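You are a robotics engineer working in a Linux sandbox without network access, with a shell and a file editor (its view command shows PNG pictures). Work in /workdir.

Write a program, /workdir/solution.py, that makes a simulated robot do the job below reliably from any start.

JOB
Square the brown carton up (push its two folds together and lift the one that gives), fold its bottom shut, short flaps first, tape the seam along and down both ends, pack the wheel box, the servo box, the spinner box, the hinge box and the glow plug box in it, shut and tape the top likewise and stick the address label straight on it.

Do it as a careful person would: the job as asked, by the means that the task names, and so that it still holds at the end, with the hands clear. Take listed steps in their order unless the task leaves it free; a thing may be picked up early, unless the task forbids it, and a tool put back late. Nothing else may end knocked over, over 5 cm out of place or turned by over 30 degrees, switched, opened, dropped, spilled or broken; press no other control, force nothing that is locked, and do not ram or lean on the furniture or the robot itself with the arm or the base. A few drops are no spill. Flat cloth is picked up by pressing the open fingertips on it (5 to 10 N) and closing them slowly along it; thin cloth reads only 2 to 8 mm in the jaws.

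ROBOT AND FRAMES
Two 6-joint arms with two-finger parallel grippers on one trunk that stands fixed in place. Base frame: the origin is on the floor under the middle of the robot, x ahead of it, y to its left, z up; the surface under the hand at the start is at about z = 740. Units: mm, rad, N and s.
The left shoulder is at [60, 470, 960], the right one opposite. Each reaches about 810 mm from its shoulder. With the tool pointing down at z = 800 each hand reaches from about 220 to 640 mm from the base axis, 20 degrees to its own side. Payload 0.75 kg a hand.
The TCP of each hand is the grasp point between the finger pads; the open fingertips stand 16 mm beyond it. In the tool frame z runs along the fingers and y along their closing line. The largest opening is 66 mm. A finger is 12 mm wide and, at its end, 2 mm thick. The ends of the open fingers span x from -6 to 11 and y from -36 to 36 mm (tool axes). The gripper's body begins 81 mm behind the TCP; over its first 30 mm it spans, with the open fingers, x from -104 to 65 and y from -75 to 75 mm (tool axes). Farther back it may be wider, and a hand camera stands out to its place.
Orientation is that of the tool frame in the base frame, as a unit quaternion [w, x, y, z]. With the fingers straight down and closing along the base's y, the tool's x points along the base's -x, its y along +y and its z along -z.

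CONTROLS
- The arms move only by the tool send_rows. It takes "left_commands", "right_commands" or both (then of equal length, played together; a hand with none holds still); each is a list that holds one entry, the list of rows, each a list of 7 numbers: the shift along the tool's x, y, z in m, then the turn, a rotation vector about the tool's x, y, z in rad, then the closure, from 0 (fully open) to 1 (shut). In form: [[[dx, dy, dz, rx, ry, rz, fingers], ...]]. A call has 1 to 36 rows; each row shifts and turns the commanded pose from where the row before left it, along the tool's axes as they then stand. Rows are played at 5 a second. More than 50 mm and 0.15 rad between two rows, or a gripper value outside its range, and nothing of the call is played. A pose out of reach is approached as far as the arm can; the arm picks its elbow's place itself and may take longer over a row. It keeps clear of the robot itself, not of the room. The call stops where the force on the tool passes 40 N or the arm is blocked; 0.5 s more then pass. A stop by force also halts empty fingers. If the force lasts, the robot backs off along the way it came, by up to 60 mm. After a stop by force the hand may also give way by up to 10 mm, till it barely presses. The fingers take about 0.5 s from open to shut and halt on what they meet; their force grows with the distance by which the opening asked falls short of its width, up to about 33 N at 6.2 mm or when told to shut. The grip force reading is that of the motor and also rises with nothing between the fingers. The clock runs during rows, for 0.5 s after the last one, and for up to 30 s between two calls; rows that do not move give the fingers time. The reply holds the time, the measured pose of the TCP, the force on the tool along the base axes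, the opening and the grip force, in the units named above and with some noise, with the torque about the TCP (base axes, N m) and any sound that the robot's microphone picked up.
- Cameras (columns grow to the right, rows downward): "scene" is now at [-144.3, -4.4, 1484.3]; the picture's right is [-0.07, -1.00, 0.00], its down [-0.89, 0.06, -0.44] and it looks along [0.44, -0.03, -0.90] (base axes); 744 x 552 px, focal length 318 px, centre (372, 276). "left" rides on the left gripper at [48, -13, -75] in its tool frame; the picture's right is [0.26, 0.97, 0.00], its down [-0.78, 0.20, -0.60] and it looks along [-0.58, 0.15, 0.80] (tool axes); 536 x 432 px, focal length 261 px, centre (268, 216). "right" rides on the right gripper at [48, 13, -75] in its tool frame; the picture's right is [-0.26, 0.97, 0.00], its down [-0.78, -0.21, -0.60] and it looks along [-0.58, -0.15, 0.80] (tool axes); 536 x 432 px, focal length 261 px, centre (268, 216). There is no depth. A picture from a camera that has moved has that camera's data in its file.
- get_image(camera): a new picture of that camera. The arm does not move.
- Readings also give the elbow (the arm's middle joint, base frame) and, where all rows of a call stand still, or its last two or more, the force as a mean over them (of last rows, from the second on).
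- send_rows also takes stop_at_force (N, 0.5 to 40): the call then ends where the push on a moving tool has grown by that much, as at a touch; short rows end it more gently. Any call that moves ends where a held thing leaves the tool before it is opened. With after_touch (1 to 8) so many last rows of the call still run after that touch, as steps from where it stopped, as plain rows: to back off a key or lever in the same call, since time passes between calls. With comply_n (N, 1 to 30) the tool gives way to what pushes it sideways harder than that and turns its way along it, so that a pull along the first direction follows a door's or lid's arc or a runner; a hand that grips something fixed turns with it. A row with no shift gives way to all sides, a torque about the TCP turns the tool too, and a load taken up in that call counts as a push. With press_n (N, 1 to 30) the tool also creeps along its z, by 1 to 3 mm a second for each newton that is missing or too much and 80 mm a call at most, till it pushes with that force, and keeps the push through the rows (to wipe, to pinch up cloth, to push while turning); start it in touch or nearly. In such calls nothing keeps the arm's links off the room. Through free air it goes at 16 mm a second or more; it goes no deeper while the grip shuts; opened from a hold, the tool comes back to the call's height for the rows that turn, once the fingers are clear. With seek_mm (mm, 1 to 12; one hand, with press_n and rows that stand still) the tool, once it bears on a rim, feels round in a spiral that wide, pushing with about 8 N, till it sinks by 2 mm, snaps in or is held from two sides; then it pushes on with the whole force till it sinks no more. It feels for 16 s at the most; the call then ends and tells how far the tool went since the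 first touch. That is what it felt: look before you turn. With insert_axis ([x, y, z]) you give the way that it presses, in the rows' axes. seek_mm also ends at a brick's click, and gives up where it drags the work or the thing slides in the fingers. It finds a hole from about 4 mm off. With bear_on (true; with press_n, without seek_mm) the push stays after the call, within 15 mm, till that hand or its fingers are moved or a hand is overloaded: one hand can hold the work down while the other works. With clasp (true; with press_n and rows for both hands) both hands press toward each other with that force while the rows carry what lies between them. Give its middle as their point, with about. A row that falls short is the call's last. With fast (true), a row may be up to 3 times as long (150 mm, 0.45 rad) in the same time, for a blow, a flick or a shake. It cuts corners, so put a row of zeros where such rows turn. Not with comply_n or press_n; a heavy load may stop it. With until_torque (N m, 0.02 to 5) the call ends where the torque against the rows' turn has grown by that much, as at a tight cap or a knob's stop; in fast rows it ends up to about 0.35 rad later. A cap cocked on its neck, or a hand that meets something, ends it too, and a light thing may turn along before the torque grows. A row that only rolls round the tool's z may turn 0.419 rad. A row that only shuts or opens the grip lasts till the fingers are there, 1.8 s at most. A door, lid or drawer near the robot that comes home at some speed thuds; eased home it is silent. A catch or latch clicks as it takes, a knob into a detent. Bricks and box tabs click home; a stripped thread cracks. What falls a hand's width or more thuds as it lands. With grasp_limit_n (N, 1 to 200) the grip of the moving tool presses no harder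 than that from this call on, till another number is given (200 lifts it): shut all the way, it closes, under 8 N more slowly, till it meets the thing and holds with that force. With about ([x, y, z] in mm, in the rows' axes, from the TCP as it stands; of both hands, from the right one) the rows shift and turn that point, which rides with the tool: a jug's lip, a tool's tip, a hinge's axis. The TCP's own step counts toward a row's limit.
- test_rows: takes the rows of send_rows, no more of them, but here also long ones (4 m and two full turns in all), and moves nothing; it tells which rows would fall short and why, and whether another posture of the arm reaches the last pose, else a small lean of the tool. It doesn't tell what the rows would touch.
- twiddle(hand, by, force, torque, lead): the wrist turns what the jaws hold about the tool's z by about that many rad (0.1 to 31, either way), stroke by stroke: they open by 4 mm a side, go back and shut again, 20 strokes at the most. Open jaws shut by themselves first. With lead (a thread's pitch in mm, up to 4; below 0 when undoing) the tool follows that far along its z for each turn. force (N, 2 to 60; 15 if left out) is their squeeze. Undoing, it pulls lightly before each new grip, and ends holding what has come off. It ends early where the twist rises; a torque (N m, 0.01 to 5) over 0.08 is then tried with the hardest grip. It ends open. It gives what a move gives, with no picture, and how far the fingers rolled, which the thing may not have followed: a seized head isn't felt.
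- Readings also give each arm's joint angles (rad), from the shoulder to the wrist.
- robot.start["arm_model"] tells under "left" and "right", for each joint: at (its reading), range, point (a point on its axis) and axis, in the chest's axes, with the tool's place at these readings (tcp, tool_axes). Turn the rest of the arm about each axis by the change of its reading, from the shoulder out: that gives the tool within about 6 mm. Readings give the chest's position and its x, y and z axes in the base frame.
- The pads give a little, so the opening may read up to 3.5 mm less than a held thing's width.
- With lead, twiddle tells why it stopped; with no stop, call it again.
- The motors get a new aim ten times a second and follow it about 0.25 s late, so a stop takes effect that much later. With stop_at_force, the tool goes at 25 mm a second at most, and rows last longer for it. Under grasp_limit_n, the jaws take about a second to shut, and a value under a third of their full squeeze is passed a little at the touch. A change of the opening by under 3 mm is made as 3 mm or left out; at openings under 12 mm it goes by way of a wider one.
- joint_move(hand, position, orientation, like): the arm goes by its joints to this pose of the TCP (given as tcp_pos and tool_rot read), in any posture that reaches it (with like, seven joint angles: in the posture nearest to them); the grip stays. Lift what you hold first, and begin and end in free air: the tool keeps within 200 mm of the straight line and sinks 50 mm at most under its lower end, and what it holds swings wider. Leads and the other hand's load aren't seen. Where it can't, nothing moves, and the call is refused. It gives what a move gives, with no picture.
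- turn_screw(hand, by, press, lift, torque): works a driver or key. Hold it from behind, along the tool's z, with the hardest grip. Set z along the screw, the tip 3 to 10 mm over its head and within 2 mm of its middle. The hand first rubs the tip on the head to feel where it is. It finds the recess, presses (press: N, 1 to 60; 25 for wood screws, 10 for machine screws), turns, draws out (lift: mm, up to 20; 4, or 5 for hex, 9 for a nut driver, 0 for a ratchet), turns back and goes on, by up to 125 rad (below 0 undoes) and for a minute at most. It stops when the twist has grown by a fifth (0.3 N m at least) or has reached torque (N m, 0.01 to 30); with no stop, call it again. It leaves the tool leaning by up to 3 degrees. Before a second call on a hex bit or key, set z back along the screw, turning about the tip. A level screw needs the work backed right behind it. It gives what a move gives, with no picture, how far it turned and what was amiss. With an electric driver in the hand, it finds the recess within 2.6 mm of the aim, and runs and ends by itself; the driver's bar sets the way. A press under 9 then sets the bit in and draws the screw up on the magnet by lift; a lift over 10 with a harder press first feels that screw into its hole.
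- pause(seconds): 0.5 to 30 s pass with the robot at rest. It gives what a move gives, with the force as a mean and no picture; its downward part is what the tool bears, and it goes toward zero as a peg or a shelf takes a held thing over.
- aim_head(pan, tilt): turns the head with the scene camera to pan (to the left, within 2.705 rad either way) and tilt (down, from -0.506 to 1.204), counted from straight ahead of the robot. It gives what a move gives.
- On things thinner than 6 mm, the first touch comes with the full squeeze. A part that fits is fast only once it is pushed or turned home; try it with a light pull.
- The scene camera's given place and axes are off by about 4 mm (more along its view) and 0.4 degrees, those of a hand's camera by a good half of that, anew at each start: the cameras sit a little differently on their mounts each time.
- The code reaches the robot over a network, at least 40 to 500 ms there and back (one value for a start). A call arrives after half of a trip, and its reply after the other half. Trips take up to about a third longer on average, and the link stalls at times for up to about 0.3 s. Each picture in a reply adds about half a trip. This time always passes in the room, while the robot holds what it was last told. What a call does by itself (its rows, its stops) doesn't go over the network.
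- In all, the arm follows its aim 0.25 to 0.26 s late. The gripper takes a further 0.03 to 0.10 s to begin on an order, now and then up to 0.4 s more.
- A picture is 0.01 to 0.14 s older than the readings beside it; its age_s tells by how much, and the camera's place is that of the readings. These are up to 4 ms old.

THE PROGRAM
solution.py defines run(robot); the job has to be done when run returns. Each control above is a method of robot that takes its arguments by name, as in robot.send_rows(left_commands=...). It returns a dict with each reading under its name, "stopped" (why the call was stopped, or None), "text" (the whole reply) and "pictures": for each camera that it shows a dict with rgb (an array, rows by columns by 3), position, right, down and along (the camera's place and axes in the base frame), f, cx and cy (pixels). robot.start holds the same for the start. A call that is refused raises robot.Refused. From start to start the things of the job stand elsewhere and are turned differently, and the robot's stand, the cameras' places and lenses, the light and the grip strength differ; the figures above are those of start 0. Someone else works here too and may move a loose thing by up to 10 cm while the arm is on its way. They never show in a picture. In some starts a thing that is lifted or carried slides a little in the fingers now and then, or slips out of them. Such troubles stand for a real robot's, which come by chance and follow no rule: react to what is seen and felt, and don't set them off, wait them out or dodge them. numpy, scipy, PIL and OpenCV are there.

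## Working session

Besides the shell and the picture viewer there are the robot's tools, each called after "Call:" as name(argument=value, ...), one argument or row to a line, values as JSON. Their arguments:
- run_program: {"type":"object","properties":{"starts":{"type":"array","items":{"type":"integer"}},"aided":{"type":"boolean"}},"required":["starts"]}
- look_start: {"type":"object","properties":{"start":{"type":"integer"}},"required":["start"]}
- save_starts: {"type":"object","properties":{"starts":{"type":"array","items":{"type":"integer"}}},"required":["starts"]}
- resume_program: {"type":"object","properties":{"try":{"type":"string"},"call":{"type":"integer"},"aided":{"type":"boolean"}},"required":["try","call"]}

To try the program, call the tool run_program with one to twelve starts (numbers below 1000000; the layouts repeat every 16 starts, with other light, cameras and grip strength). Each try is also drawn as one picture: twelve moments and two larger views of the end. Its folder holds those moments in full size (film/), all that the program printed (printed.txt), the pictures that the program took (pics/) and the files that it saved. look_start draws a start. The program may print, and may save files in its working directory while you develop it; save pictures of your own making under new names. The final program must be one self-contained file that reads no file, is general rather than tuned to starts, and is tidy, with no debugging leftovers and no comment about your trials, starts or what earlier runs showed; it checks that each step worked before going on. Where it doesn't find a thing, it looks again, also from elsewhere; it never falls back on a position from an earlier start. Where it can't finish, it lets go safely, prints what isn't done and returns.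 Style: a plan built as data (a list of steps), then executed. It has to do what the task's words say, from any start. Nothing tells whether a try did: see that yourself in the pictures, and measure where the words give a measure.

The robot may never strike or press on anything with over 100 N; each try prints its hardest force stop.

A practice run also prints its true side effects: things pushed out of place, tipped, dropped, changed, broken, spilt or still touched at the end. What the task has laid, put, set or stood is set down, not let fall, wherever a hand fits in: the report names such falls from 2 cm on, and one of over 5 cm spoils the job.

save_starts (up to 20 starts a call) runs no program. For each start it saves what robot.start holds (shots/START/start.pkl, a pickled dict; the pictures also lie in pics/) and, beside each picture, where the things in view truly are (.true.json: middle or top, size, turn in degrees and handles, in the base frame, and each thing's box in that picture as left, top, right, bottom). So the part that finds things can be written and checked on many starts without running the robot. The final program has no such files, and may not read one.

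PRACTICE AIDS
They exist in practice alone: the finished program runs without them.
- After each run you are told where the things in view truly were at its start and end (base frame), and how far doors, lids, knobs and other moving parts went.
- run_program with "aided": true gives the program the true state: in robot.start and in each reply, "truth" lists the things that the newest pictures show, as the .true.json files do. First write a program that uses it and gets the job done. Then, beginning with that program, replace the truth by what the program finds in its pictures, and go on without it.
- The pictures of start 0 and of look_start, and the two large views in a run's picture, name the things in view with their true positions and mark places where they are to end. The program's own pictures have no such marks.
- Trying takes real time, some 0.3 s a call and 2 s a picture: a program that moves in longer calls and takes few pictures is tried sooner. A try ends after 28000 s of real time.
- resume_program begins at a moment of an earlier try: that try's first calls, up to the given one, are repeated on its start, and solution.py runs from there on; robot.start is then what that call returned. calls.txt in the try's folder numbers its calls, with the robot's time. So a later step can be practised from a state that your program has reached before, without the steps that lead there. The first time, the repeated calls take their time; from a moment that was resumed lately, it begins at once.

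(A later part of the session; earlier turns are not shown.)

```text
truly, at the start (base frame, mm): brown carton middle [355.0, 26.0, 742.0], turned -74.0 degrees; wheel box middle [488.0, 238.0, 753.0], turned -33.0 degrees; brown carton inside top [312.0, 13.0, 818.0], turned -74.0 degrees; servo box middle [343.0, 236.0, 755.0], turned 139.0 degrees; spinner box middle [595.0, 265.0, 760.0], turned 92.0 degrees; hinge box middle [504.0, 377.0, 750.0], turned 44.0 degrees; glow plug box middle [312.0, 368.0, 751.0], turned 53.0 degrees; address label middle [477.0, -310.0, 815.0], turned -92.0 degrees; brown carton back wall middle [397.0, -118.0, 751.0], turned to 178.0 degrees (shut 90.0, open 0.0); brown carton back bottom flap middle [311.0, -143.0, 751.0], turned to 0.0 degrees (shut 90.0, open 0.0); brown carton front bottom flap middle [269.0, 1.0, 742.0], turned to 0.0 degrees (shut 90.0, open 0.0); brown carton back top flap middle [482.0, -93.0, 751.0], turned to 0.0 degrees (shut 90.0, open 0.0); brown carton left wall middle [345.0, 59.0, 748.0], turned to 2.0 degrees (shut 90.0, open 0.0); brown carton left bottom flap middle [263.0, 36.0, 748.0], turned to 0.0 degrees (shut 90.0, open 0.0); brown carton left top flap middle [426.0, 83.0, 748.0], turned to 0.0 degrees (shut 90.0, open 0.0); brown carton front top flap middle [440.0, 51.0, 742.0], turned to 0.0 degrees (shut 90.0, open 0.0)
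truly, at the end (base frame, mm): wheel box middle [490.0, 279.0, 753.0], turned -29.0 degrees; brown carton inside top [366.0, 118.0, 832.0], turned -84.0 degrees; servo box middle [402.0, 341.0, 755.0], turned 158.0 degrees; spinner box middle [595.0, 265.0, 760.0], turned 92.0 degrees; hinge box middle [504.0, 377.0, 750.0], turned 44.0 degrees; glow plug box middle [312.0, 368.0, 751.0], turned 53.0 degrees; address label middle [477.0, -310.0, 815.0], turned -92.0 degrees; label feeder middle [503.0, -310.0, 777.0], turned -92.0 degrees; blue tape gun middle [504.0, -502.0, 769.0], turned 8.0 degrees; brown carton left wall middle [408.0, 162.0, 765.0], turned to 2.0 degrees (shut 90.0, open 0.0); brown carton left bottom flap middle [323.0, 153.0, 763.0], turned to -0.1 degrees (shut 90.0, open 0.0); brown carton left top flap middle [492.0, 171.0, 768.0], turned to -0.6 degrees (shut 90.0, open 0.0); brown carton front bottom flap middle [323.0, 119.0, 754.0], turned to 0.5 degrees (shut 90.0, open 0.0)
truly, parts that move: brown carton back wall turns from 90 (shut) to 0 (open) degrees: 178 at the start, 178 to 178 on the way, 178 at the end; brown carton back bottom flap turns from 90 (shut) to 0 (open) degrees: 0 at the start, -1.1 to 0 on the way, -1.1 at the end; brown carton front bottom flap turns from 90 (shut) to 0 (open) degrees: 0 at the start, 0 to 0.5 on the way, 0.5 at the end; brown carton back top flap turns from 90 (shut) to 0 (open) degrees: 0 at the start, -0.1 to 0.1 on the way, -0.1 at the end; brown carton left wall turns from 90 (shut) to 0 (open) degrees: 2 at the start, 2 to 2 on the way, 2 at the end; brown carton left bottom flap turns from 90 (shut) to 0 (open) degrees: 0 at the start, -0.1 to 0 on the way, -0.1 at the end; brown carton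 left top flap turns from 90 (shut) to 0 (open) degrees: 0 at the start, -0.6 to 0 on the way, -0.6 at the end; brown carton front top flap turns from 90 (shut) to 0 (open) degrees: 0 at the start, 0 to 1.1 on the way, 1.1 at the end

start 9: the program ran to its end; ended at 791 s after 335 calls; force stops 0; side effects: none; picture: runs/064_start9/film.png
truly, at the start (base frame, mm): brown carton middle [376.0, 44.0, 742.0], turned -91.0 degrees; wheel box middle [358.0, 232.0, 753.0], turned -45.0 degrees; brown carton inside top [331.0, 45.0, 818.0], turned -91.0 degrees; servo box middle [308.0, 387.0, 755.0], turned 1.0 degrees; spinner box middle [459.0, 314.0, 760.0], turned 55.0 degrees; hinge box middle [395.0, 455.0, 750.0], turned 179.0 degrees; glow plug box middle [613.0, 402.0, 751.0], turned 18.0 degrees; address label middle [553.0, -310.0, 815.0], turned -89.0 degrees; brown carton back bottom flap middle [284.0, -104.0, 751.0], turned to 0.0 degrees (shut 90.0, open 0.0); brown carton front bottom flap middle [287.0, 46.0, 742.0], turned to 0.0 degrees (shut 90.0, open 0.0); brown carton left bottom flap middle [292.0, 81.0, 748.0], turned to 0.0 degrees (shut 90.0, open 0.0); brown carton back wall middle [373.0, -106.0, 751.0], turned to 178.0 degrees (shut 90.0, open 0.0); brown carton left wall middle [376.0, 79.0, 748.0], turned to 2.0 degrees (shut 90.0, open 0.0); brown carton back top flap middle [461.0, -108.0, 751.0], turned to 0.0 degrees (shut 90.0, open 0.0); brown carton front top flap middle [465.0, 42.0, 742.0], turned to 0.0 degrees (shut 90.0, open 0.0); brown carton left top flap middle [461.0, 77.0, 748.0], turned to 0.0 degrees (shut 90.0, open 0.0)
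truly, at the end (base frame, mm): brown carton middle [451.0, -13.0, 792.0], turned -44.0 degrees; wheel box middle [339.0, -36.0, 760.0], turned -136.0 degrees; brown carton inside top [397.0, -68.0, 748.0], turned -44.0 degrees; servo box middle [365.0, -90.0, 758.0], turned 47.0 degrees; spinner box middle [417.0, -37.0, 763.0], turned -138.0 degrees; hinge box middle [417.0, -128.0, 757.0], turned 45.0 degrees; glow plug box middle [465.0, -86.0, 758.0], turned 43.0 degrees; address label middle [553.0, -310.0, 815.0], turned -89.0 degrees; blue tape gun middle [489.0, -510.0, 769.0], turned 13.0 degrees; brown carton right top flap middle [450.0, -120.0, 839.0], turned to 90.0 degrees (shut 90.0, open 0.0); brown carton back top flap middle [371.0, -96.0, 843.0], turned to 89.9 degrees (shut 90.0, open 0.0); label feeder middle [579.0, -309.0, 777.0], turned -89.0 degrees; brown carton back wall middle [344.0, -124.0, 792.0], turned to 90.6 degrees (shut 90.0, open 0.0); brown carton right wall middle [478.0, -147.0, 792.0], turned to 89.4 degrees (shut 90.0, open 0.0)
truly, parts that move: brown carton back bottom flap turns from 90 (shut) to 0 (open) degrees: 0 at the start, -8.8 to 90.3 on the way, 90 at the end; brown carton front bottom flap turns from 90 (shut) to 0 (open) degrees: 0 at the start, -12 to 90.3 on the way, 90 at the end; brown carton left bottom flap turns from 90 (shut) to 0 (open) degrees: 0 at the start, -0.6 to 147.6 on the way, 89.7 at the end; brown carton back wall turns from 90 (shut) to 0 (open) degrees: 178 at the start, 45 to 178 on the way, 90.6 at the end; brown carton left wall turns from 90 (shut) to 0 (open) degrees: 2 at the start, 2 to 135 on the way, 89.4 at the end; brown carton back top flap turns from 90 (shut) to 0 (open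) degrees: 0 at the start, -43.6 to 90.3 on the way, 89.9 at the end; brown carton front top flap turns from 90 (shut) to 0 (open) degrees: 0 at the start, -38.8 to 90.3 on the way, 90.3 at the end; brown carton left top flap turns from 90 (shut) to 0 (open) degrees: 0 at the start, -0.1 to 146.2 on the way, 90 at the end

start 10: the program ran to its end; ended at 227 s after 101 calls; force stops 0; side effects: none; picture: runs/064_start10/film.png
truly, at the start (base frame, mm): brown carton middle [516.0, -38.0, 742.0], turned -87.0 degrees; wheel box middle [396.0, 140.0, 753.0], turned 118.0 degrees; brown carton inside top [472.0, -41.0, 818.0], turned -87.0 degrees; servo box middle [444.0, 253.0, 755.0], turned -134.0 degrees; spinner box middle [536.0, 239.0, 760.0], turned 52.0 degrees; hinge box middle [637.0, 283.0, 750.0], turned 144.0 degrees; glow plug box middle [529.0, 126.0, 751.0], turned 36.0 degrees; address label middle [607.0, -408.0, 815.0], turned -101.0 degrees; brown carton back bottom flap middle [436.0, -193.0, 751.0], turned to 0.0 degrees (shut 90.0, open 0.0); brown carton front bottom flap middle [427.0, -44.0, 742.0], turned to 0.0 degrees (shut 90.0, open 0.0); brown carton left bottom flap middle [429.0, -8.0, 748.0], turned to 0.0 degrees (shut 90.0, open 0.0); brown carton back wall middle [525.0, -188.0, 751.0], turned to 178.0 degrees (shut 90.0, open 0.0); brown carton left wall middle [514.0, -3.0, 748.0], turned to 2.0 degrees (shut 90.0, open 0.0); brown carton back top flap middle [614.0, -183.0, 751.0], turned to 0.0 degrees (shut 90.0, open 0.0); brown carton front top flap middle [605.0, -33.0, 742.0], turned to 0.0 degrees (shut 90.0, open 0.0); brown carton left top flap middle [599.0, 2.0, 748.0], turned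 to 0.0 degrees (shut 90.0, open 0.0)
truly, at the end (base frame, mm): brown carton middle [402.0, -144.0, 866.0], turned -38.0 degrees; wheel box middle [388.0, 349.0, 753.0], turned 143.0 degrees; brown carton inside top [449.0, -83.0, 911.0], turned -38.0 degrees; servo box middle [453.0, 416.0, 755.0], turned -112.0 degrees; spinner box middle [541.0, 262.0, 760.0], turned 57.0 degrees; hinge box middle [637.0, 283.0, 750.0], turned 144.0 degrees; glow plug box middle [500.0, 327.0, 751.0], turned 54.0 degrees; address label middle [607.0, -408.0, 815.0], turned -101.0 degrees; brown carton front bottom flap middle [403.0, -143.0, 955.0], turned to 0.7 degrees (shut 90.0, open 0.0); brown carton right bottom flap middle [539.0, -152.0, 951.0], turned to 0.1 degrees (shut 90.0, open 0.0); brown carton right wall middle [539.0, -152.0, 866.0], turned to 88.7 degrees (shut 90.0, open 0.0); brown carton front top flap middle [403.0, -143.0, 778.0], turned to 1.5 degrees (shut 90.0, open 0.0); brown carton left bottom flap middle [362.0, -16.0, 951.0], turned to 0.0 degrees (shut 90.0, open 0.0); label feeder middle [633.0, -413.0, 777.0], turned -101.0 degrees; blue tape gun middle [567.0, -560.0, 769.0], turned -2.0 degrees; brown carton back bottom flap middle [498.0, -25.0, 955.0], turned to 1.1 degrees (shut 90.0, open 0.0)
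truly, parts that move: brown carton back bottom flap turns from 90 (shut) to 0 (open) degrees: 0 at the start, -6.6 to 7.9 on the way, 1.1 at the end; brown carton front bottom flap turns from 90 (shut) to 0 (open) degrees: 0 at the start, 0 to 0.8 on the way, 0.7 at the end; brown carton left bottom flap turns from 90 (shut) to 0 (open) degrees: 0 at the start, 0 to 0 on the way, 0 at the end; brown carton back wall turns from 90 (shut) to 0 (open) degrees: 178 at the start, 45 to 178 on the way, 91.3 at the end; brown carton left wall turns from 90 (shut) to 0 (open) degrees: 2 at the start, 2 to 135 on the way, 88.7 at the end; brown carton back top flap turns from 90 (shut) to 0 (open) degrees: 0 at the start, -0.6 to 0 on the way, -0.4 at the end; brown carton front top flap turns from 90 (shut) to 0 (open) degrees: 0 at the start, 0 to 1.5 on the way, 1.5 at the end; brown carton left top flap turns from 90 (shut) to 0 (open) degrees: 0 at the start, 0 to 0 on the way, 0 at the end

start 12: the program ran to its end; ended at 150 s after 79 calls; force stops 0; side effects: none; picture: runs/064_start12/film.png
truly, at the start (base frame, mm): brown carton middle [473.0, 3.0, 742.0], turned -93.0 degrees; wheel box middle [507.0, 196.0, 753.0], turned -73.0 degrees; brown carton inside top [428.0, 5.0, 818.0], turned -93.0 degrees; servo box middle [511.0, 380.0, 755.0], turned 103.0 degrees; spinner box middle [401.0, 241.0, 760.0], turned -103.0 degrees; hinge box middle [705.0, 275.0, 750.0], turned -126.0 degrees; glow plug box middle [503.0, 285.0, 751.0], turned -10.0 degrees; address label middle [671.0, -352.0, 815.0], turned -91.0 degrees; brown carton back bottom flap middle [375.0, -141.0, 751.0], turned to 0.0 degrees (shut 90.0, open 0.0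); brown carton back wall middle [463.0, -147.0, 751.0], turned to 178.0 degrees (shut 90.0, open 0.0); brown carton front bottom flap middle [384.0, 8.0, 742.0], turned to 0.0 degrees (shut 90.0, open 0.0); brown carton left bottom flap middle [390.0, 43.0, 748.0], turned to 0.0 degrees (shut 90.0, open 0.0); brown carton left wall middle [475.0, 38.0, 748.0], turned to 2.0 degrees (shut 90.0, open 0.0); brown carton back top flap middle [552.0, -152.0, 751.0], turned to 0.0 degrees (shut 90.0, open 0.0); brown carton front top flap middle [561.0, -3.0, 742.0], turned to 0.0 degrees (shut 90.0, open 0.0); brown carton left top flap middle [559.0, 33.0, 748.0], turned to 0.0 degrees (shut 90.0, open 0.0)
truly, at the end (base frame, mm): brown carton middle [403.0, -145.0, 866.0], turned -40.0 degrees; wheel box middle [389.0, 362.0, 753.0], turned -58.0 degrees; brown carton inside top [453.0, -86.0, 911.0], turned -40.0 degrees; servo box middle [511.0, 380.0, 755.0], turned 103.0 degrees; spinner box middle [434.0, 464.0, 760.0], turned -66.0 degrees; hinge box middle [705.0, 275.0, 750.0], turned -126.0 degrees; glow plug box middle [503.0, 285.0, 751.0], turned -10.0 degrees; address label middle [671.0, -352.0, 815.0], turned -91.0 degrees; brown carton front bottom flap middle [403.0, -145.0, 955.0], turned to 0.2 degrees (shut 90.0, open 0.0); brown carton right bottom flap middle [538.0, -159.0, 951.0], turned to -0.0 degrees (shut 90.0, open 0.0); brown carton right wall middle [539.0, -159.0, 866.0], turned to 89.8 degrees (shut 90.0, open 0.0); blue tape gun middle [560.0, -510.0, 769.0], turned 0.0 degrees; brown carton front top flap middle [404.0, -144.0, 778.0], turned to 1.2 degrees (shut 90.0, open 0.0); brown carton left bottom flap middle [368.0, -14.0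, 951.0], turned to 0.0 degrees (shut 90.0, open 0.0); brown carton back bottom flap middle [502.0, -29.0, 955.0], turned to 1.3 degrees (shut 90.0, open 0.0); brown carton right top flap middle [538.0, -159.0, 782.0], turned to -0.0 degrees (shut 90.0, open 0.0)
truly, parts that move: brown carton back bottom flap turns from 90 (shut) to 0 (open) degrees: 0 at the start, -4.5 to 11.8 on the way, 1.3 at the end; brown carton back wall turns from 90 (shut) to 0 (open) degrees: 178 at the start, 45 to 178 on the way, 90.2 at the end; brown carton front bottom flap turns from 90 (shut) to 0 (open) degrees: 0 at the start, 0 to 0.2 on the way, 0.2 at the end; brown carton left bottom flap turns from 90 (shut) to 0 (open) degrees: 0 at the start, 0 to 0 on the way, 0 at the end; brown carton left wall turns from 90 (shut) to 0 (open) degrees: 2 at the start, 2 to 135 on the way, 89.8 at the end; brown carton back top flap turns from 90 (shut) to 0 (open) degrees: 0 at the start, 0 to 0.1 on the way, 0.1 at the end; brown carton front top flap turns from 90 (shut) to 0 (open) degrees: 0 at the start, 0 to 1.2 on the way, 1.2 at the end; brown carton left top flap turns from 90 (shut) to 0 (open) degrees: 0 at the start, 0 to 0 on the way, 0 at the end

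start 14: the program ran to its end; ended at 143 s after 63 calls; force stops 0; side effects: none; picture: runs/064_start14/film.png
truly, at the start (base frame, mm): brown carton middle [450.0, 114.0, 742.0], turned -76.0 degrees; wheel box middle [656.0, 260.0, 753.0], turned -4.0 degrees; brown carton inside top [406.0, 103.0, 818.0], turned -76.0 degrees; servo box middle [417.0, 490.0, 755.0], turned -84.0 degrees; spinner box middle [635.0, 359.0, 760.0], turned -164.0 degrees; hinge box middle [527.0, 392.0, 750.0], turned 118.0 degrees; glow plug box middle [485.0, 292.0, 751.0], turned -8.0 degrees; address label middle [654.0, -303.0, 815.0], turned -93.0 degrees; brown carton back bottom flap middle [400.0, -54.0, 751.0], turned to 0.0 degrees (shut 90.0, open 0.0); brown carton back wall middle [486.0, -32.0, 751.0], turned to 178.0 degrees (shut 90.0, open 0.0); brown carton front bottom flap middle [363.0, 92.0, 742.0], turned to 0.0 degrees (shut 90.0, open 0.0); brown carton left bottom flap middle [359.0, 127.0, 748.0], turned to 0.0 degrees (shut 90.0, open 0.0); brown carton left wall middle [441.0, 148.0, 748.0], turned to 2.0 degrees (shut 90.0, open 0.0); brown carton back top flap middle [572.0, -10.0, 751.0], turned to 0.0 degrees (shut 90.0, open 0.0); brown carton front top flap middle [536.0, 135.0, 742.0], turned to 0.0 degrees (shut 90.0, open 0.0); brown carton left top flap middle [523.0, 168.0, 748.0], turned to 0.0 degrees (shut 90.0, open 0.0)
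truly, at the end (base frame, mm): brown carton middle [405.0, -115.0, 866.0], turned -44.0 degrees; wheel box middle [656.0, 260.0, 753.0], turned -4.0 degrees; brown carton inside top [458.0, -59.0, 911.0], turned -44.0 degrees; servo box middle [417.0, 490.0, 755.0], turned -84.0 degrees; spinner box middle [635.0, 359.0, 760.0], turned -164.0 degrees; hinge box middle [527.0, 392.0, 750.0], turned 118.0 degrees; glow plug box middle [485.0, 292.0, 751.0], turned -8.0 degrees; address label middle [654.0, -303.0, 815.0], turned -93.0 degrees; brown carton front bottom flap middle [405.0, -115.0, 955.0], turned to 0.3 degrees (shut 90.0, open 0.0); brown carton right bottom flap middle [543.0, -142.0, 951.0], turned to 0.0 degrees (shut 90.0, open 0.0); blue tape gun middle [560.0, -464.0, 769.0], turned 3.0 degrees; brown carton right wall middle [543.0, -141.0, 866.0], turned to 84.8 degrees (shut 90.0, open 0.0); brown carton left bottom flap middle [381.0, 13.0, 951.0], turned to 0.0 degrees (shut 90.0, open 0.0); brown carton front top flap middle [405.0, -114.0, 778.0], turned to 1.1 degrees (shut 90.0, open 0.0)
truly, parts that move: brown carton back bottom flap turns from 90 (shut) to 0 (open) degrees: 0 at the start, -2.4 to 9.3 on the way, 1.3 at the end; brown carton back wall turns from 90 (shut) to 0 (open) degrees: 178 at the start, 45 to 178 on the way, 95.2 at the end; brown carton front bottom flap turns from 90 (shut) to 0 (open) degrees: 0 at the start, 0 to 0.3 on the way, 0.3 at the end; brown carton left bottom flap turns from 90 (shut) to 0 (open) degrees: 0 at the start, 0 to 0 on the way, 0 at the end; brown carton left wall turns from 90 (shut) to 0 (open) degrees: 2 at the start, 2 to 135 on the way, 84.8 at the end; brown carton back top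 flap turns from 90 (shut) to 0 (open) degrees: 0 at the start, 0 to 0.6 on the way, 0.6 at the end; brown carton front top flap turns from 90 (shut) to 0 (open) degrees: 0 at the start, 0 to 1.1 on the way, 1.1 at the end; brown carton left top flap turns from 90 (shut) to 0 (open) degrees: 0 at the start, 0 to 0 on the way, 0 at the end

start 15: the program ran to its end; ended at 210 s after 84 calls; force stops 0; side effects: none; picture: runs/064_start15/film.png
truly, at the start (base frame, mm): brown carton middle [470.0, 90.0, 742.0], turned -90.0 degrees; wheel box middle [593.0, 424.0, 753.0], turned 84.0 degrees; brown carton inside top [425.0, 90.0, 818.0], turned -90.0 degrees; servo box middle [423.0, 299.0, 755.0], turned -132.0 degrees; spinner box middle [333.0, 334.0, 760.0], turned -58.0 degrees; hinge box middle [342.0, 470.0, 750.0], turned 83.0 degrees; glow plug box middle [435.0, 464.0, 751.0], turned 82.0 degrees; address label middle [605.0, -275.0, 815.0], turned -90.0 degrees; brown carton back bottom flap middle [381.0, -60.0, 751.0], turned to 0.0 degrees (shut 90.0, open 0.0); brown carton front bottom flap middle [381.0, 90.0, 742.0], turned to 0.0 degrees (shut 90.0, open 0.0); brown carton left bottom flap middle [385.0, 125.0, 748.0], turned to 0.0 degrees (shut 90.0, open 0.0); brown carton back wall middle [470.0, -60.0, 751.0], turned to 178.0 degrees (shut 90.0, open 0.0); brown carton left wall middle [470.0, 125.0, 748.0], turned to 2.0 degrees (shut 90.0, open 0.0); brown carton back top flap middle [559.0, -60.0, 751.0], turned to 0.0 degrees (shut 90.0, open 0.0); brown carton left top flap middle [555.0, 125.0, 748.0], turned to 0.0 degrees (shut 90.0, open 0.0); brown carton front top flap middle [559.0, 90.0, 742.0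], turned to 0.0 degrees (shut 90.0, open 0.0)
truly, at the end (base frame, mm): brown carton middle [368.0, -188.0, 866.0], turned 50.0 degrees; wheel box middle [593.0, 424.0, 753.0], turned 84.0 degrees; brown carton inside top [310.0, -139.0, 911.0], turned 50.0 degrees; servo box middle [423.0, 299.0, 755.0], turned -132.0 degrees; spinner box middle [333.0, 334.0, 760.0], turned -58.0 degrees; hinge box middle [342.0, 470.0, 750.0], turned 83.0 degrees; glow plug box middle [435.0, 464.0, 751.0], turned 82.0 degrees; address label middle [605.0, -275.0, 815.0], turned -90.0 degrees; brown carton left bottom flap middle [254.0, -209.0, 951.0], turned to 3.6 degrees (shut 90.0, open 0.0); brown carton front bottom flap middle [369.0, -189.0, 955.0], turned to -0.8 degrees (shut 90.0, open 0.0); brown carton left wall middle [252.0, -211.0, 866.0], turned to 75.0 degrees (shut 90.0, open 0.0); blue tape gun middle [504.0, -418.0, 769.0], turned 5.0 degrees; brown carton left top flap middle [252.0, -211.0, 782.0], turned to 0.0 degrees (shut 90.0, open 0.0); brown carton back bottom flap middle [280.0, -64.0, 955.0], turned to 1.3 degrees (shut 90.0, open 0.0); brown carton front top flap middle [368.0, -188.0, 778.0], turned to 0.4 degrees (shut 90.0, open 0.0); brown carton right bottom flap middle [396.0, -41.0, 951.0], turned to 0.7 degrees (shut 90.0, open 0.0)
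truly, parts that move: brown carton back bottom flap turns from 90 (shut) to 0 (open) degrees: 0 at the start, -6.1 to 5.2 on the way, 1.3 at the end; brown carton front bottom flap turns from 90 (shut) to 0 (open) degrees: 0 at the start, -1.1 to 1.6 on the way, -0.8 at the end; brown carton left bottom flap turns from 90 (shut) to 0 (open) degrees: 0 at the start, 0 to 3.6 on the way, 3.6 at the end; brown carton back wall turns from 90 (shut) to 0 (open) degrees: 178 at the start, 45 to 178 on the way, 105.2 at the end; brown carton left wall turns from 90 (shut) to 0 (open) degrees: 2 at the start, 2 to 135 on the way, 75 at the end; brown carton back top flap turns from 90 (shut) to 0 (open) degrees: 0 at the start, -0.2 to 1.1 on the way, 1.1 at the end; brown carton left top flap turns from 90 (shut) to 0 (open) degrees: 0 at the start, 0 to 0 on the way, 0 at the end; brown carton front top flap turns from 90 (shut) to 0 (open) degrees: 0 at the start, -1.2 to 0.4 on the way, 0.4 at the end
```

```bash
cd /workdir; for s in 0 3 4 10 12 14 15; do echo "#### $s"; W=170 tools/brief 64 $s | grep -v "^== [01] " | cut -c1-170; done
```

```text
#### 0
 TEXT 9 ["right hand out of reach, approached as far as the arm can: row 9 (row 9: the arm would meet the robots body; short by 7.0 mm and 0.052 rad)"]
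 TROUBLE a move was cut short: right hand out of reach, approached as far as the arm can
 CHECK FAILED survey the bench
 TEXT 21 ["right hand out of reach, approached as far as the arm can: row 9 (row 9: the arm would meet the robots body; short by 8.0 mm and 0.07 rad)"]
 TROUBLE a move was cut short: right hand out of reach, approached as far as the arm can
 CHECK FAILED survey the bench
 TEXT 33 ["right hand out of reach, approached as far as the arm can: row 9 (row 9: the arm would meet the robots body; short by 10.0 mm and 0.087 rad)"]
 TROUBLE a move was cut short: right hand out of reach, approached as far as the arm can
 CHECK FAILED survey the bench
GAVE UP survey the bench a move was cut short: right hand out of reach, approached as far as the arm can
#### 3
 carton lying [470 -38] az -0 corner 2 [0 -0 0 0] sup 1.00
== 2 make room for the carton (call 34, 40s, cpu 10)
== 3 square the carton up (call 47, 62s, cpu 17)
 deepest 15.991266738215884
 carton lying [467 -67] az 1 corner 87 [0 1 0 2] sup 0.85
== 4 stand it bottom up (call 59, 114s, cpu 20)
 carton bottom up [402 -77] az 137 corner 85 [-1 1 2 -1] sup 0.85
 CHECK FAILED stand it bottom up
 carton bottom up [378 -89] az 135 corner 84 [-1 2 2 -2] sup 0.89
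== 5 fold the short bottom flaps (call 79, 150s, cpu 22)
 carton bottom up [402 40] az 137 corner 81 [-2 53 -1 53] sup 0.70
 TROUBLE no way is found for the deep fold
 carton bottom up [401 40] az 137 corner 81 [-2 53 -1 53] sup 0.70
 CHECK FAILED fold the short bottom flaps
 TROUBLE no way is found for the deep fold
 carton bottom up [401 40] az 136 corner 81 [-2 53 -1 53] sup 0.70
 CHECK FAILED fold the short bottom flaps
 TROUBLE no way is found for the deep fold
 carton bottom up [401 40] az 137 corner 81 [-2 53 -1 53] sup 0.70
 CHECK FAILED fold the short bottom flaps
GAVE UP fold the short bottom flaps no way is found for the deep fold
#### 4
 carton lying [450 -151] az 12 corner 2 [-0 -0 0 0] sup 1.00
== 2 make room for the carton (call 34, 49s, cpu 8)
 carton lying [461 -57] az 2 corner 2 [0 -0 0 0] sup 1.00
== 3 square the carton up (call 64, 127s, cpu 31)
 deepest 16.19767990543185
 carton lying [459 -81] az 2 corner 88 [-0 1 -0 1] sup 0.88
== 4 stand it bottom up (call 76, 183s, cpu 33)
 carton bottom up [401 -77] az 136 corner 86 [-2 -0 2 -1] sup 0.87
 CHECK FAILED stand it bottom up
 carton bottom up [381 -92] az 135 corner 84 [-2 -0 1 0] sup 0.88
== 5 fold the short bottom flaps (call 96, 225s, cpu 36)
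 carton bottom up [355 -37] az 181 corner 73 [-1 53 0 53] sup 0.78
 TROUBLE no way is found for the deep fold
 carton bottom up [355 -37] az 181 corner 72 [-2 58 0 53] sup 0.78
 CHECK FAILED fold the short bottom flaps
 TROUBLE no way is found for the deep fold
 carton bottom up [355 -37] az 181 corner 72 [-2 64 0 54] sup 0.78
 CHECK FAILED fold the short bottom flaps
 TROUBLE no way is found for the deep fold
 carton bottom up [355 -37] az 181 corner 72 [-2 72 0 54] sup 0.77
 CHECK FAILED fold the short bottom flaps
GAVE UP fold the short bottom flaps no way is found for the deep fold
#### 10
 carton lying [521 -116] az 3 corner 2 [0 -0 0 0] sup 1.00
== 2 make room for the carton (call 34, 53s, cpu 9)
== 3 square the carton up (call 80, 144s, cpu 20)
 deepest 19.115602634475554
 carton lying [520 -83] az 2 corner 88 [-1 1 0 1] sup 0.87
== 4 stand it bottom up (call 88, 192s, cpu 22)
 carton bottom up [452 -86] az 143 corner 87 [-2 0 2 -1] sup 0.86
 CHECK FAILED stand it bottom up
 TROUBLE no way is found for the carry by the flaps
 carton bottom up [452 -86] az 143 corner 87 [-2 0 2 -1] sup 0.84
 CHECK FAILED stand it bottom up
 TROUBLE no way is found for the carry by the flaps
 carton bottom up [452 -86] az 143 corner 87 [-2 0 2 -0] sup 0.84
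 CHECK FAILED stand it bottom up
GAVE UP stand it bottom up no way is found for the carry by the flaps
#### 12
 carton lying [461 -74] az -4 corner 2 [0 -0 0 0] sup 0.99
== 2 make room for the carton (call 34, 40s, cpu 10)
== 3 square the carton up (call 58, 78s, cpu 16)
 deepest 17.634402298408407
 carton lying [460 -85] az -4 corner 85 [-1 1 0 2] sup 0.84
== 4 stand it bottom up (call 66, 122s, cpu 18)
 carton bottom up [450 -88] az 140 corner 88 [-5 -1 2 0] sup 0.88
 CHECK FAILED stand it bottom up
 TROUBLE no way is found for the carry by the flaps
 carton bottom up [450 -88] az 140 corner 88 [-5 -1 2 0] sup 0.88
 CHECK FAILED stand it bottom up
 TROUBLE no way is found for the carry by the flaps
 carton bottom up [450 -88] az 140 corner 88 [-5 -0 2 -0] sup 0.88
 CHECK FAILED stand it bottom up
GAVE UP stand it bottom up no way is found for the carry by the flaps
#### 14
 carton lying [465 43] az 15 corner 2 [-0 0 -0 -0] sup 0.91
== 2 make room for the carton (call 34, 47s, cpu 8)
== 3 square the carton up (call 35, 47s, cpu 14)
 deepest 19.070121551600465
 carton lying [476 11] az 15 corner 86 [-0 1 0 -0] sup 0.86
== 4 stand it bottom up (call 47, 108s, cpu 17)
 carton bottom up [464 -63] az 137 corner 84 [-2 2 3 -3] sup 0.82
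 CHECK FAILED stand it bottom up
 TROUBLE no way is found for the carry by the flaps
 carton bottom up [464 -63] az 137 corner 84 [-2 2 3 -3] sup 0.83
 CHECK FAILED stand it bottom up
 TROUBLE no way is found for the carry by the flaps
 carton bottom up [464 -63] az 137 corner 84 [-2 2 3 -3] sup 0.82
 CHECK FAILED stand it bottom up
GAVE UP stand it bottom up no way is found for the carry by the flaps
#### 15
 carton lying [470 15] az -0 corner 2 [0 -0 0 0] sup 0.99
== 2 make room for the carton (call 34, 54s, cpu 9)
== 3 square the carton up (call 35, 54s, cpu 16)
 deepest 16.422229436682134
 carton lying [470 -16] az -0 corner 85 [1 1 0 1] sup 0.85
== 4 stand it bottom up (call 45, 113s, cpu 19)
 carton bottom up [398 -78] az 136 corner 83 [-1 1 2 -1] sup 0.88
== 5 fold the short bottom flaps (call 55, 134s, cpu 20)
 TROUBLE the carton is not to be seen
 TROUBLE the carton is not to be seen
 TROUBLE the carton is not to be seen
 TROUBLE the carton is not to be seen
 TROUBLE the carton is not to be seen
 TROUBLE the carton is not to be seen
GAVE UP fold the short bottom flaps the carton is not to be seen
```

```bash
cd /workdir; for s in 3 4 15; do echo "#### $s"; M=1 L=1 W=230 tools/brief 64 $s 5 5 | head -14; done; echo; M=1 L=1 W=230 tools/brief 64 1 5 5 | head -14
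```

```text
#### 3
== 5 fold the short bottom flaps (call 79, 150s, cpu 22)
 way first_fold l {facing: 1, ease: 0, lean: 0} cost 3.2 slack 0.25 q5 0.71 q3 1.24 {}
 way first_fold r {facing: 1, ease: 0, lean: 0} cost 1.8 slack 0.27 q5 1.38 q3 0.67 {}
 m 80 159s l[263 26 1016] e[0.8 0.1 1.2] 0.5 F[2 -8 1] w66.0 r[493 -203 1016] e[2.5 -0.5 -2.7] 0.3 F[-4 -2 0] w66.0
 look v030s 81 bbf=1 bw=94 fbf=0 lbf=0 lw=85 rbf=0 rtf=0 rw=85 ton[318.0, -136.0, 866.0] -45.0 90 ide[373.0, -82.0, 911.0] -45.0 None
 m 82 161s l[284 5 981] e[0.7 -0.3 -1.2] 0.3 F[-2 5 0] w66.0 r[472 -182 981] e[0.1 -0.7 -1.6] 0.5 F[13 5 2] w66.0
 m 83 166s l[301 -12 1011] e[-0.5 -1.7 -0.8] 0.2 F[1 1 -4] w66.0 r[455 -165 1011] e[-0.3 -0.2 -5.2] 0.4 F[-10 -5 -4] w66.0
 look v031s 84 bbf=-1 btf=0 bw=115 fbf=-1 lbf=3 lw=64 rbf=1 rw=64 ton[330.0, -147.0, 873.0] 9.0 77 ide[326.0, -82.0, 934.0] 9.0 None
 m 85 174s l[330 420 1080] e[-0.3 0 2.4] 0.6 F[5 -2 1] w66.0 r[330 -420 1080] e[-0.9 0.3 0.5] 0.6 F[4 1 2] w66.0
 look v032s 86 bbf=-1 bw=97 fbf=-1 lbf=3 ltf=0 lw=82 rbf=1 ton[340.0, -5.0, 866.0] -44.0 90 ide[394.0, 49.0, 911.0] -44.0 None
 carton bottom up [402 40] az 137 corner 81 [-2 53 -1 53] sup 0.70
 TROUBLE no way is found for the deep fold
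 look v033s 87 bbf=-1 bw=97 fbf=-1 lbf=3 ltf=0 lw=82 rbf=1 ton[340.0, -5.0, 866.0] -44.0 90 ide[394.0, 49.0, 911.0] -44.0 None
 carton bottom up [401 40] az 137 corner 81 [-2 53 -1 53] sup 0.70
#### 4
== 5 fold the short bottom flaps (call 96, 225s, cpu 36)
 way first_fold l {facing: 1, ease: 0, lean: 0} cost 3.2 slack 0.30 q5 0.71 q3 1.22 {}
 way first_fold r {facing: 1, ease: 0, lean: 10} cost 2.4 slack 0.43 q5 1.44 q3 0.90 {}
 m 97 235s l[266 22 1016] e[0 0.2 0.8] 0.3 F[3 -8 1] w65.9 r[496 -207 1016] e[-0 -0.6 -3.3] 0.5 F[-2 0 1] w65.9
 look v033s 98 bbf=1 bw=94 fbf=0 lbf=0 lw=85 rbf=0 rtf=0 rw=85 ton[320.0, -143.0, 866.0] -45.0 90 ide[375.0, -89.0, 911.0] -45.0 None
 m 99 237s l[287 1 981] e[-0.8 0.4 -1] 0.3 F[-3 7 -1] w65.9 r[475 -186 981] e[0.7 -1.4 -1] 0.5 F[12 4 1] w65.9
 m 100 242s l[304 -16 1011] e[-1.5 -1.3 -1.9] 0.4 F[1 1 -5] w65.9 r[458 -169 1011] e[0.8 -0.1 -1.5] 0.4 F[3 1 -2] w65.9
 look v034s 101 bbf=-1 btf=0 bw=115 fbf=-3 lbf=6 lw=65 rbf=5 rw=65 ton[329.0, -150.0, 870.0] 5.0 74 ide[329.0, -88.0, 934.0] 5.0 None
 m 102 251s l[330 420 1080] e[-1.4 -0.7 2.6] 0.7 F[5 -1 3] w65.9 r[330 -420 1080] e[-1.8 -2.7 -0.3] 0.4 F[5 1 2] w65.9
 look v035s 103 bbf=-1 bw=108 fbf=-3 ftf=0 lbf=6 rbf=5 ton[334.0, -110.0, 866.0] 1.0 90 ide[332.0, -33.0, 911.0] 1.0 None
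 carton bottom up [355 -37] az 181 corner 73 [-1 53 0 53] sup 0.78
 TROUBLE no way is found for the deep fold
 look v036s 104 bbf=-1 bw=108 fbf=-3 ftf=0 lbf=6 rbf=5 ton[334.0, -110.0, 866.0] 1.0 90 ide[332.0, -33.0, 911.0] 1.0 None
 carton bottom up [355 -37] az 181 corner 72 [-2 58 0 53] sup 0.78
#### 15
== 5 fold the short bottom flaps (call 55, 134s, cpu 20)
 way first_fold l {facing: -1, ease: 0, lean: 0} cost 3.1 slack 0.64 q5 0.71 q3 1.22 {}
 way first_fold r {facing: 1, ease: 0, lean: 10} cost 2.9 slack 0.39 q5 1.47 q3 0.68 {}
 m 56 142s l[284 32 1018] e[-0.9 -1.2 -0.3] 0.2 F[-2 5 0] w65.7 r[513 -191 1016] e[0.2 -0.8 -2.6] 0.3 F[2 2 2] w65.9
 look v027s 57 bbf=1 bw=95 fbf=0 lbf=0 lw=84 rbf=0 rtf=0 rw=84 ton[338.0, -128.0, 866.0] -44.0 90 ide[392.0, -73.0, 911.0] -44.0 None
 m 58 144s l[306 12 983] e[-1.4 -0.7 -1.4] 0.2 F[-4 7 -3] w65.7 r[492 -171 981] e[0.3 -0.8 -2.6] 0.4 F[13 4 1] w65.9
 m 59 150s l[323 -5 1013] e[-2.7 -0.6 1.1] 0.3 F[0 -2 -3] w65.7 r[475 -154 1011] e[-0 -0.8 -0.3] 0.2 F[-2 -1 -4] w65.9
 look v028s 60 bbf=1 btf=0 bw=110 fbf=0 lbf=3 rbf=0 rtf=0 rw=69 ton[354.0, -213.0, 873.0] 22.0 92 ide[320.0, -142.0, 914.0] 22.0 None
 m 61 155s l[330 420 1080] e[-0.4 -1.2 4.9] 0.8 F[6 0 2] w65.7 r[330 -420 1080] e[-0 0.8 1.9] 0.4 F[5 1 3] w65.9
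 look v029s 62 bbf=1 fbf=0 ftf=0 lbf=3 lw=74 rbf=0 rw=74 ton[362.0, -227.0, 866.0] 11.0 90 ide[348.0, -151.0, 911.0] 11.0 None
 TROUBLE the carton is not to be seen
 look v030s 63 bbf=1 fbf=0 ftf=0 lbf=3 lw=74 rbf=0 rw=74 ton[362.0, -227.0, 866.0] 11.0 90 ide[348.0, -151.0, 911.0] 11.0 None
 look v031s 64 bbf=1 fbf=0 ftf=0 lbf=3 lw=74 rbf=0 rw=74 ton[362.0, -227.0, 866.0] 11.0 90 ide[348.0, -151.0, 911.0] 11.0 None
 TROUBLE the carton is not to be seen

== 5 fold the short bottom flaps (call 76, 174s, cpu 21)
 way first_fold l {facing: 1, ease: 0, lean: 0} cost 3.2 slack 0.34 q5 0.71 q3 1.22 {}
 way first_fold r {facing: 1, ease: 0, lean: 10} cost 2.7 slack 0.43 q5 1.44 q3 0.89 {}
 m 77 183s l[263 23 1016] e[0.8 -0.2 -0.6] 0.3 F[3 -7 2] w66.0 r[495 -204 1016] e[2.1 -0.3 -2.5] 0.4 F[-9 -2 -2] w66.0
 look v030s 78 bbf=0 bw=91 fbf=0 lbf=0 lw=88 rbf=1 rtf=0 rw=88 ton[320.0, -145.0, 866.0] -44.0 90 ide[374.0, -90.0, 911.0] -44.0 None
 m 79 185s l[284 2 981] e[0.7 0 0.2] 0.3 F[-3 6 -2] w66.0 r[473 -183 981] e[0.9 -0.5 -3.7] 0.6 F[12 5 0] w66.0
 m 80 190s l[302 -15 1011] e[-0.7 -0.8 -2.2] 0.2 F[1 0 -4] w66.0 r[456 -167 1011] e[1.9 -0.5 -2.4] 0.5 F[-1 0 -3] w66.0
 look v031s 81 bbf=-1 bw=91 fbf=-1 lbf=51 lw=88 rbf=54 rtf=0 rw=88 ton[320.0, -146.0, 866.0] -43.0 90 ide[373.0, -90.0, 911.0] -43.0 None
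 carton bottom up [377 -90] az 137 corner 88 [-3 53 -2 54] sup 0.86
 way deep_fold l {side: 1, deepest: 172} cost 1.0 slack 0.49 q5 0.99 q3 1.09 {}
 way deep_fold r {side: -1, deepest: 172} cost 2.2 slack 0.75 q5 0.75 q3 1.20 {}
 m 82 195s l[280 -41 1018] e[0.8 -1.4 0.1] 0.3 F[-5 8 -2] w0.0 r[473 -140 1018] e[-0.8 0 -1.7] 0.4 F[1 1 2] w0.0
 look v032s 83 bbf=-1 bw=91 fbf=-1 lbf=51 lw=88 rbf=54 rtf=0 rw=88 ton[320.0, -146.0, 866.0] -43.0 90 ide[373.0, -90.0, 911.0] -43.0 None
 m 84 200s l[284 -44 879] e[11.5 -3.1 5.3] 2.3 F[9 -12 5] w0.0 r[469 -137 879] e[-10.5 14.5 5.1] 1.4 F[-9 6 8] w0.0
```

```bash
cd /workdir; for s in 5 6 8; do echo "#### $s"; M=1 W=200 tools/brief 64 $s 3 3 | head -24; done
```

```text
#### 5
== 3 square the carton up (call 58, 105s, cpu 18)
 way push_on_the_folds l {facing: 1, skew: -15, offset: -34} cost 5.2 slack 0.48 q5 0.51 q3 1.62 {}
 way push_on_the_folds r {facing: 1, skew: -15, offset: -34} cost 4.2 slack 0.46 q5 0.73 q3 2.37 {}
 m 59 116s l[552 152 1029] e[-1.9 -1.1 -5.1] 0.9 F[-5 4 1] w0.0
 m 61 124s l[314 22 816] e[-0.3 -1.4 0.9] 0.3 F[-2 3 2] w0.0 r[353 -386 814] e[1.6 0.1 0.4] 0.5 F[1 -1 2] w0.0
 m 63 128s l[314 22 752] e[-1.6 -1 0.7] 0.2 F[-6 8 6] w0.0 r[353 -386 750] e[3.8 -0.5 1.3] 0.7 F[-8 -2 11] w0.0
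 deepest 11.948440727959838
 TEXT 64 [stopped in row 10 (left hand): the force on the tool passed its limit at 40 N (the readings are from after the stop); the commanded pose is now the measured one]
 TROUBLE a move was cut short: stopped in row 10 (left hand): the force on the tool passed its limit at 40 N (the readings are from after the stop); the commanded pose is now the measured one
 m 64 130s l[321 -31 921] e[-0.3 38.4 -167.9] 29.7 F[2 0 4] w0.0 r[333 -213 900] e[28.9 -167.2 -139.1] 21.7 F[1 1 3] w0.0
 m 65 135s l[314 22 816] e[-1.3 -11.7 16.5] 2.2 F[0 -10 -5] w0.0 r[353 -386 814] e[-1.5 6.2 2.2] 1.2 F[0 12 -5] w0.0
 TEXT 69 [heard: thud]
 m 69 145s l[434 16 938] e[-2.2 0.5 -4.2] 0.7 F[5 -5 -2] w0.0
 m 71 153s l[330 420 1080] e[-1.3 -0 3] 0.6 F[6 0 2] w0.0 r[330 -420 1080] e[-1.3 -0.3 2.3] 0.7 F[1 1 -4] w0.0
 carton lying [366 -189] az 4 corner 2 [-0 0 -0 0] sup 1.00
 CHECK FAILED square the carton up
 way push_on_the_folds l {facing: 1, skew: 0, offset: -18} cost 4.9 slack 0.48 q5 0.37 q3 1.61 {}
 way push_on_the_folds r {facing: 1, skew: -15, offset: -18} cost 4.2 slack 0.45 q5 0.74 q3 2.35 {}
 m 73 160s l[549 139 1026] e[0 0.1 -0.7] 0.4 F[-6 3 2] w0.0
 m 75 168s l[330 13 816] e[-1.4 0.7 -2.2] 0.4 F[-3 4 1] w0.0 r[359 -395 814] e[0.3 -0.2 -0.2] 0.2 F[2 -1 2] w0.0
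 m 77 171s l[330 13 752] e[-0.8 -0.4 0.8] 0.4 F[-4 5 4] w0.0 r[359 -395 750] e[1.5 -0.5 0.9] 0.5 F[-10 0 16] w0.0
 deepest 14.287344729568522
 TEXT 78 [stopped in row 11 (left hand): the force on the tool passed its limit at 40 N (the readings are from after the stop); the commanded pose is now the measured one]
 TROUBLE a move was cut short: stopped in row 11 (left hand): the force on the tool passed its limit at 40 N (the readings are from after the stop); the commanded pose is now the measured one
#### 6
== 3 square the carton up (call 69, 105s, cpu 18)
 way push_on_the_folds l {facing: -1, skew: -15, offset: -18} cost 6.0 slack 0.37 q5 0.43 q3 1.37 {}
 way push_on_the_folds r {facing: 1, skew: 0, offset: -18} cost 2.3 slack 0.39 q5 1.22 q3 1.54 {}
 m 70 116s l[354 -13 816] e[-0.5 0.5 -0.1] 0.3 F[-2 6 1] w0.0 r[483 -402 814] e[1 -1.8 -1.2] 0.5 F[-7 1 3] w0.0
 m 72 118s l[354 -13 752] e[-0.6 -0.4 0.6] 0.4 F[-5 7 4] w0.0 r[483 -402 750] e[-0 -2 2] 0.3 F[-12 -1 10] w0.0
 deepest 15.456133876176539
 TEXT 73 [stopped in row 10 (left hand): the force on the tool passed its limit at 40 N (the readings are from after the stop); the commanded pose is now the measured one]
 TROUBLE a move was cut short: stopped in row 10 (left hand): the force on the tool passed its limit at 40 N (the readings are from after the stop); the commanded pose is now the measured one
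 m 73 121s l[365 -38 920] e[1 8.5 -168.1] 29.3 F[4 -4 4] w0.0 r[417 -212 901] e[66.3 -189 -138.6] 22.2 F[-3 -1 1] w0.0
 TEXT 74 [heard: thud]
 m 74 125s l[354 -13 816] e[2.8 -2 9.3] 1.0 F[-1 1 -3] w0.0 r[483 -402 814] e[3.5 1.6 4.6] 0.7 F[5 0 -3] w0.0
 carton lying [430 -193] az 20 corner 2 [-0 -0 1 0] sup 0.99
 CHECK FAILED square the carton up
 way push_on_the_folds l {facing: -1, skew: -15, offset: -18} cost 4.9 slack 0.39 q5 0.42 q3 1.42 {}
 way push_on_the_folds r {facing: 1, skew: 0, offset: -18} cost 0.9 slack 0.40 q5 1.21 q3 1.56 {}
 m 78 132s l[349 -6 816] e[0.7 0.7 -0.8] 0.5 F[1 0 2] w0.0 r[480 -394 814] e[0.5 -0.3 0] 0.5 F[3 0 3] w0.0
 m 80 134s l[349 -6 752] e[0.3 -1.6 0.4] 0.2 F[-2 4 3] w0.0 r[480 -394 750] e[0.7 -1.2 2] 0.2 F[-14 0 12] w0.0
 deepest 17.78944433127406
 TEXT 81 [stopped in row 11 (left hand): the force on the tool passed its limit at 40 N (the readings are from after the stop); the commanded pose is now the measured one]
 TROUBLE a move was cut short: stopped in row 11 (left hand): the force on the tool passed its limit at 40 N (the readings are from after the stop); the commanded pose is now the measured one
 m 81 137s l[362 -37 920] e[-2.1 14.7 -168.2] 29.8 F[3 -3 3] w0.0 r[415 -212 901] e[66 -181.5 -138.1] 22.7 F[-6 -2 0] w0.0
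 TEXT 82 [heard: thud]
 m 82 141s l[349 -6 816] e[1.8 -1.1 10.7] 1.5 F[-1 0 -4] w0.0 r[480 -394 814] e[5 1.1 5.5] 1.1 F[9 1 -4] w0.0
 carton lying [428 -185] az 20 corner 2 [-1 -0 1 0] sup 1.00
#### 8
== 3 square the carton up (call 67, 120s, cpu 35)
 way push_on_the_folds l {facing: 1, skew: 0, offset: -18} cost 4.5 slack 0.67 q5 0.40 q3 2.08 {}
 way push_on_the_folds r {facing: 1, skew: -15, offset: -18} cost 4.4 slack 0.61 q5 0.49 q3 2.03 {}
 m 68 131s l[503 346 946] e[3.5 0.4 1.1] 0.5 F[1 -2 1] w0.0
 m 70 136s r[538 -284 947] e[1.3 2 -1.1] 0.2 F[0 0 2] w0.0
 m 72 139s l[322 249 816] e[1 -2.4 2.6] 0.4 F[1 -1 3] w0.0 r[374 -157 814] e[-2.3 1.7 -0.7] 0.3 F[1 0 1] w0.0
 m 74 142s l[322 249 752] e[0.8 -3.2 0.8] 0.6 F[-4 2 3] w0.0 r[374 -157 750] e[0.6 2.8 2.6] 0.5 F[-7 -6 10] w0.0
 deepest 13.017180295761309
 TEXT 75 [stopped in row 10 (left hand): the force on the tool passed its limit at 40 N (the readings are from after the stop); the commanded pose is now the measured one]
 TROUBLE a move was cut short: stopped in row 10 (left hand): the force on the tool passed its limit at 40 N (the readings are from after the stop); the commanded pose is now the measured one
 m 75 145s l[346 70 921] e[-16.1 168.3 -168.1] 29.3 F[0 2 6] w0.0 r[367 -111 901] e[15.1 -35.1 -141.1] 20.6 F[1 -1 2] w0.0
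 m 76 149s l[322 249 816] e[3.9 0.3 3.8] 0.8 F[-1 0 -6] w0.0 r[374 -157 814] e[1.4 0.6 7.8] 0.7 F[4 2 -4] w0.0
 TEXT 80 [heard: thud]
 m 80 158s l[430 270 874] e[-0.7 -2.1 0.2] 0.5 F[0 -1 -2] w0.0
 m 82 161s r[473 -192 881] e[-3 -3.1 -0.9] 0.4 F[0 0 -3] w0.0
 m 84 166s l[330 420 1080] e[-1 -1.9 1.9] 0.9 F[1 -1 -4] w0.0 r[330 -420 1080] e[0.1 -1.8 3.8] 0.8 F[0 1 -4] w0.0
 carton lying [414 65] az 5 corner 5 [2 -1 1 0] sup 0.76
 CHECK FAILED square the carton up
 way push_on_the_folds l {facing: 1, skew: 0, offset: -34} cost 5.7 slack 0.30 q5 0.45 q3 2.00 {servo box: 8}
 way push_on_the_folds r {facing: 1, skew: -15, offset: -34} cost 5.5 slack 0.58 q5 0.46 q3 1.94 {label: 9}
 m 86 173s r[550 -276 954] e[2.6 -0.8 -1.6] 0.1 F[0 0 1] w0.0
 m 88 180s l[360 265 816] e[1.5 -0.3 -0.1] 0.4 F[1 1 3] w0.0 r[393 -143 814] e[1.5 -0.6 -3.3] 0.3 F[0 0 2] w0.0
 m 90 182s l[360 265 752] e[1.4 -0.8 0.7] 0.3 F[-6 2 5] w0.0 r[393 -143 750] e[2.1 0.9 2.3] 0.4 F[-7 -7 10] w0.0
 deepest 15.969307371182524
```

```bash
cd /workdir; for s in 1 9; do echo "#### $s"; W=150 tools/brief 64 $s 3 | grep -v "^ carton" | sed 's/, cpu.*//' ; done
```

```text
#### 1
== 3 square the carton up (call 48, 80s
 deepest 13.25412638131852
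== 4 stand it bottom up (call 58, 132s
 CHECK FAILED stand it bottom up
== 5 fold the short bottom flaps (call 76, 174s
== 6 fold the long bottom flaps (call 87, 210s
== 7 take the tape gun for the bottom (call 92, 225s
== 8 tape the bottom (call 101, 250s
 TEXT 109 [heard: rip]
 TEXT 110 [heard: rip, rip]
 TEXT 112 [heard: rip]
 TEXT 116 [heard: rip, rip, rip, rip]
 TEXT 117 [heard: snap, rip]
 TEXT 123 [heard: snap]
 CHECK FAILED tape the bottom
 TEXT 132 [heard: rip]
 TEXT 133 [heard: rip, rip]
 TEXT 139 [heard: rip, rip, rip, rip, rip, rip]
 TEXT 140 [heard: rip]
 TEXT 146 [heard: snap]
== 9 put the tape gun back after the bottom (call 149, 391s
== 10 turn the carton over (call 156, 412s
== 11 spread its long flaps (call 161, 431s
== 12 pack the wheel box (call 165, 446s
 TROUBLE the fingers have missed the wheel box
 CHECK FAILED pack the wheel box
== 13 pack the servo box (call 211, 522s
== 14 pack the spinner box (call 224, 544s
== 15 pack the hinge box (call 239, 569s
== 16 pack the glow plug box (call 254, 595s
== 17 bring the carton back for taping (call 269, 624s
== 18 fold the short top flaps (call 281, 646s
== 19 fold the long top flaps (call 292, 696s
== 20 take the tape gun for the top (call 297, 712s
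== 21 tape the top (call 308, 744s
 TEXT 316 [heard: rip]
 TEXT 317 [heard: rip, rip, rip]
 TEXT 323 [heard: rip, rip, rip, rip, rip, rip]
 TEXT 324 [heard: rip, snap, rip]
 TEXT 330 [heard: snap]
== 22 put the tape gun back after the top (call 333, 813s
 TEXT 335 [stopped in row 34 (right hand): the held thing left the tool; the commanded pose is now the measured one]
 TROUBLE a move was cut short: stopped in row 34 (right hand): the held thing left the tool; the commanded pose is now the measured one
 CHECK FAILED put the tape gun back after the top
== 23 take the label (call 346, 854s
 held -0.10714563594242851 5.540322554057354 0.17740743146215177 1.0
== 24 stick it on (call 358, 876s
 on -0.8479713335337049 33.7769527512335 -0.4495835406030452 1.0
== 25 take the hands clear (call 372, 918s
END 372 918s
#### 9
== 3 square the carton up (call 47, 71s
 deepest 11.783109780114739
== 4 stand it bottom up (call 57, 122s
 CHECK FAILED stand it bottom up
== 5 fold the short bottom flaps (call 76, 164s
== 6 fold the long bottom flaps (call 87, 201s
== 7 take the tape gun for the bottom (call 92, 216s
== 8 tape the bottom (call 102, 242s
 TEXT 112 [heard: rip, rip]
 TEXT 113 [heard: rip, rip, rip]
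 TEXT 119 [heard: rip, rip, rip, rip]
 TEXT 120 [heard: rip]
 TEXT 124 [heard: snap]
== 9 put the tape gun back after the bottom (call 127, 302s
== 10 turn the carton over (call 134, 323s
== 11 spread its long flaps (call 139, 341s
== 12 pack the wheel box (call 143, 356s
== 13 pack the servo box (call 159, 386s
== 14 pack the spinner box (call 173, 408s
== 15 pack the hinge box (call 186, 430s
== 16 pack the glow plug box (call 201, 457s
== 17 bring the carton back for taping (call 216, 484s
== 18 fold the short top flaps (call 224, 500s
== 19 fold the long top flaps (call 235, 547s
 CHECK FAILED fold the long top flaps
== 20 take the tape gun for the top (call 245, 572s
== 21 tape the top (call 255, 594s
 TEXT 266 [heard: rip, rip, rip]
 TEXT 272 [heard: rip, rip, rip, rip]
 TEXT 273 [heard: rip, snap, rip]
 TEXT 275 [heard: snap]
 CHECK FAILED tape the top
 TEXT 291 [heard: rip, rip, rip]
 TEXT 297 [heard: rip, rip, rip, rip, rip]
 TEXT 298 [heard: rip, snap, rip]
 TEXT 302 [heard: snap]
 CHECK FAILED tape the top
 TEXT 315 [heard: rip, rip]
 TEXT 321 [heard: rip, rip, rip, rip, rip]
 TEXT 322 [heard: rip, rip, snap, rip, rip]
 TEXT 326 [heard: snap]
 CHECK FAILED tape the top
GAVE UP tape the top it has not worked
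```

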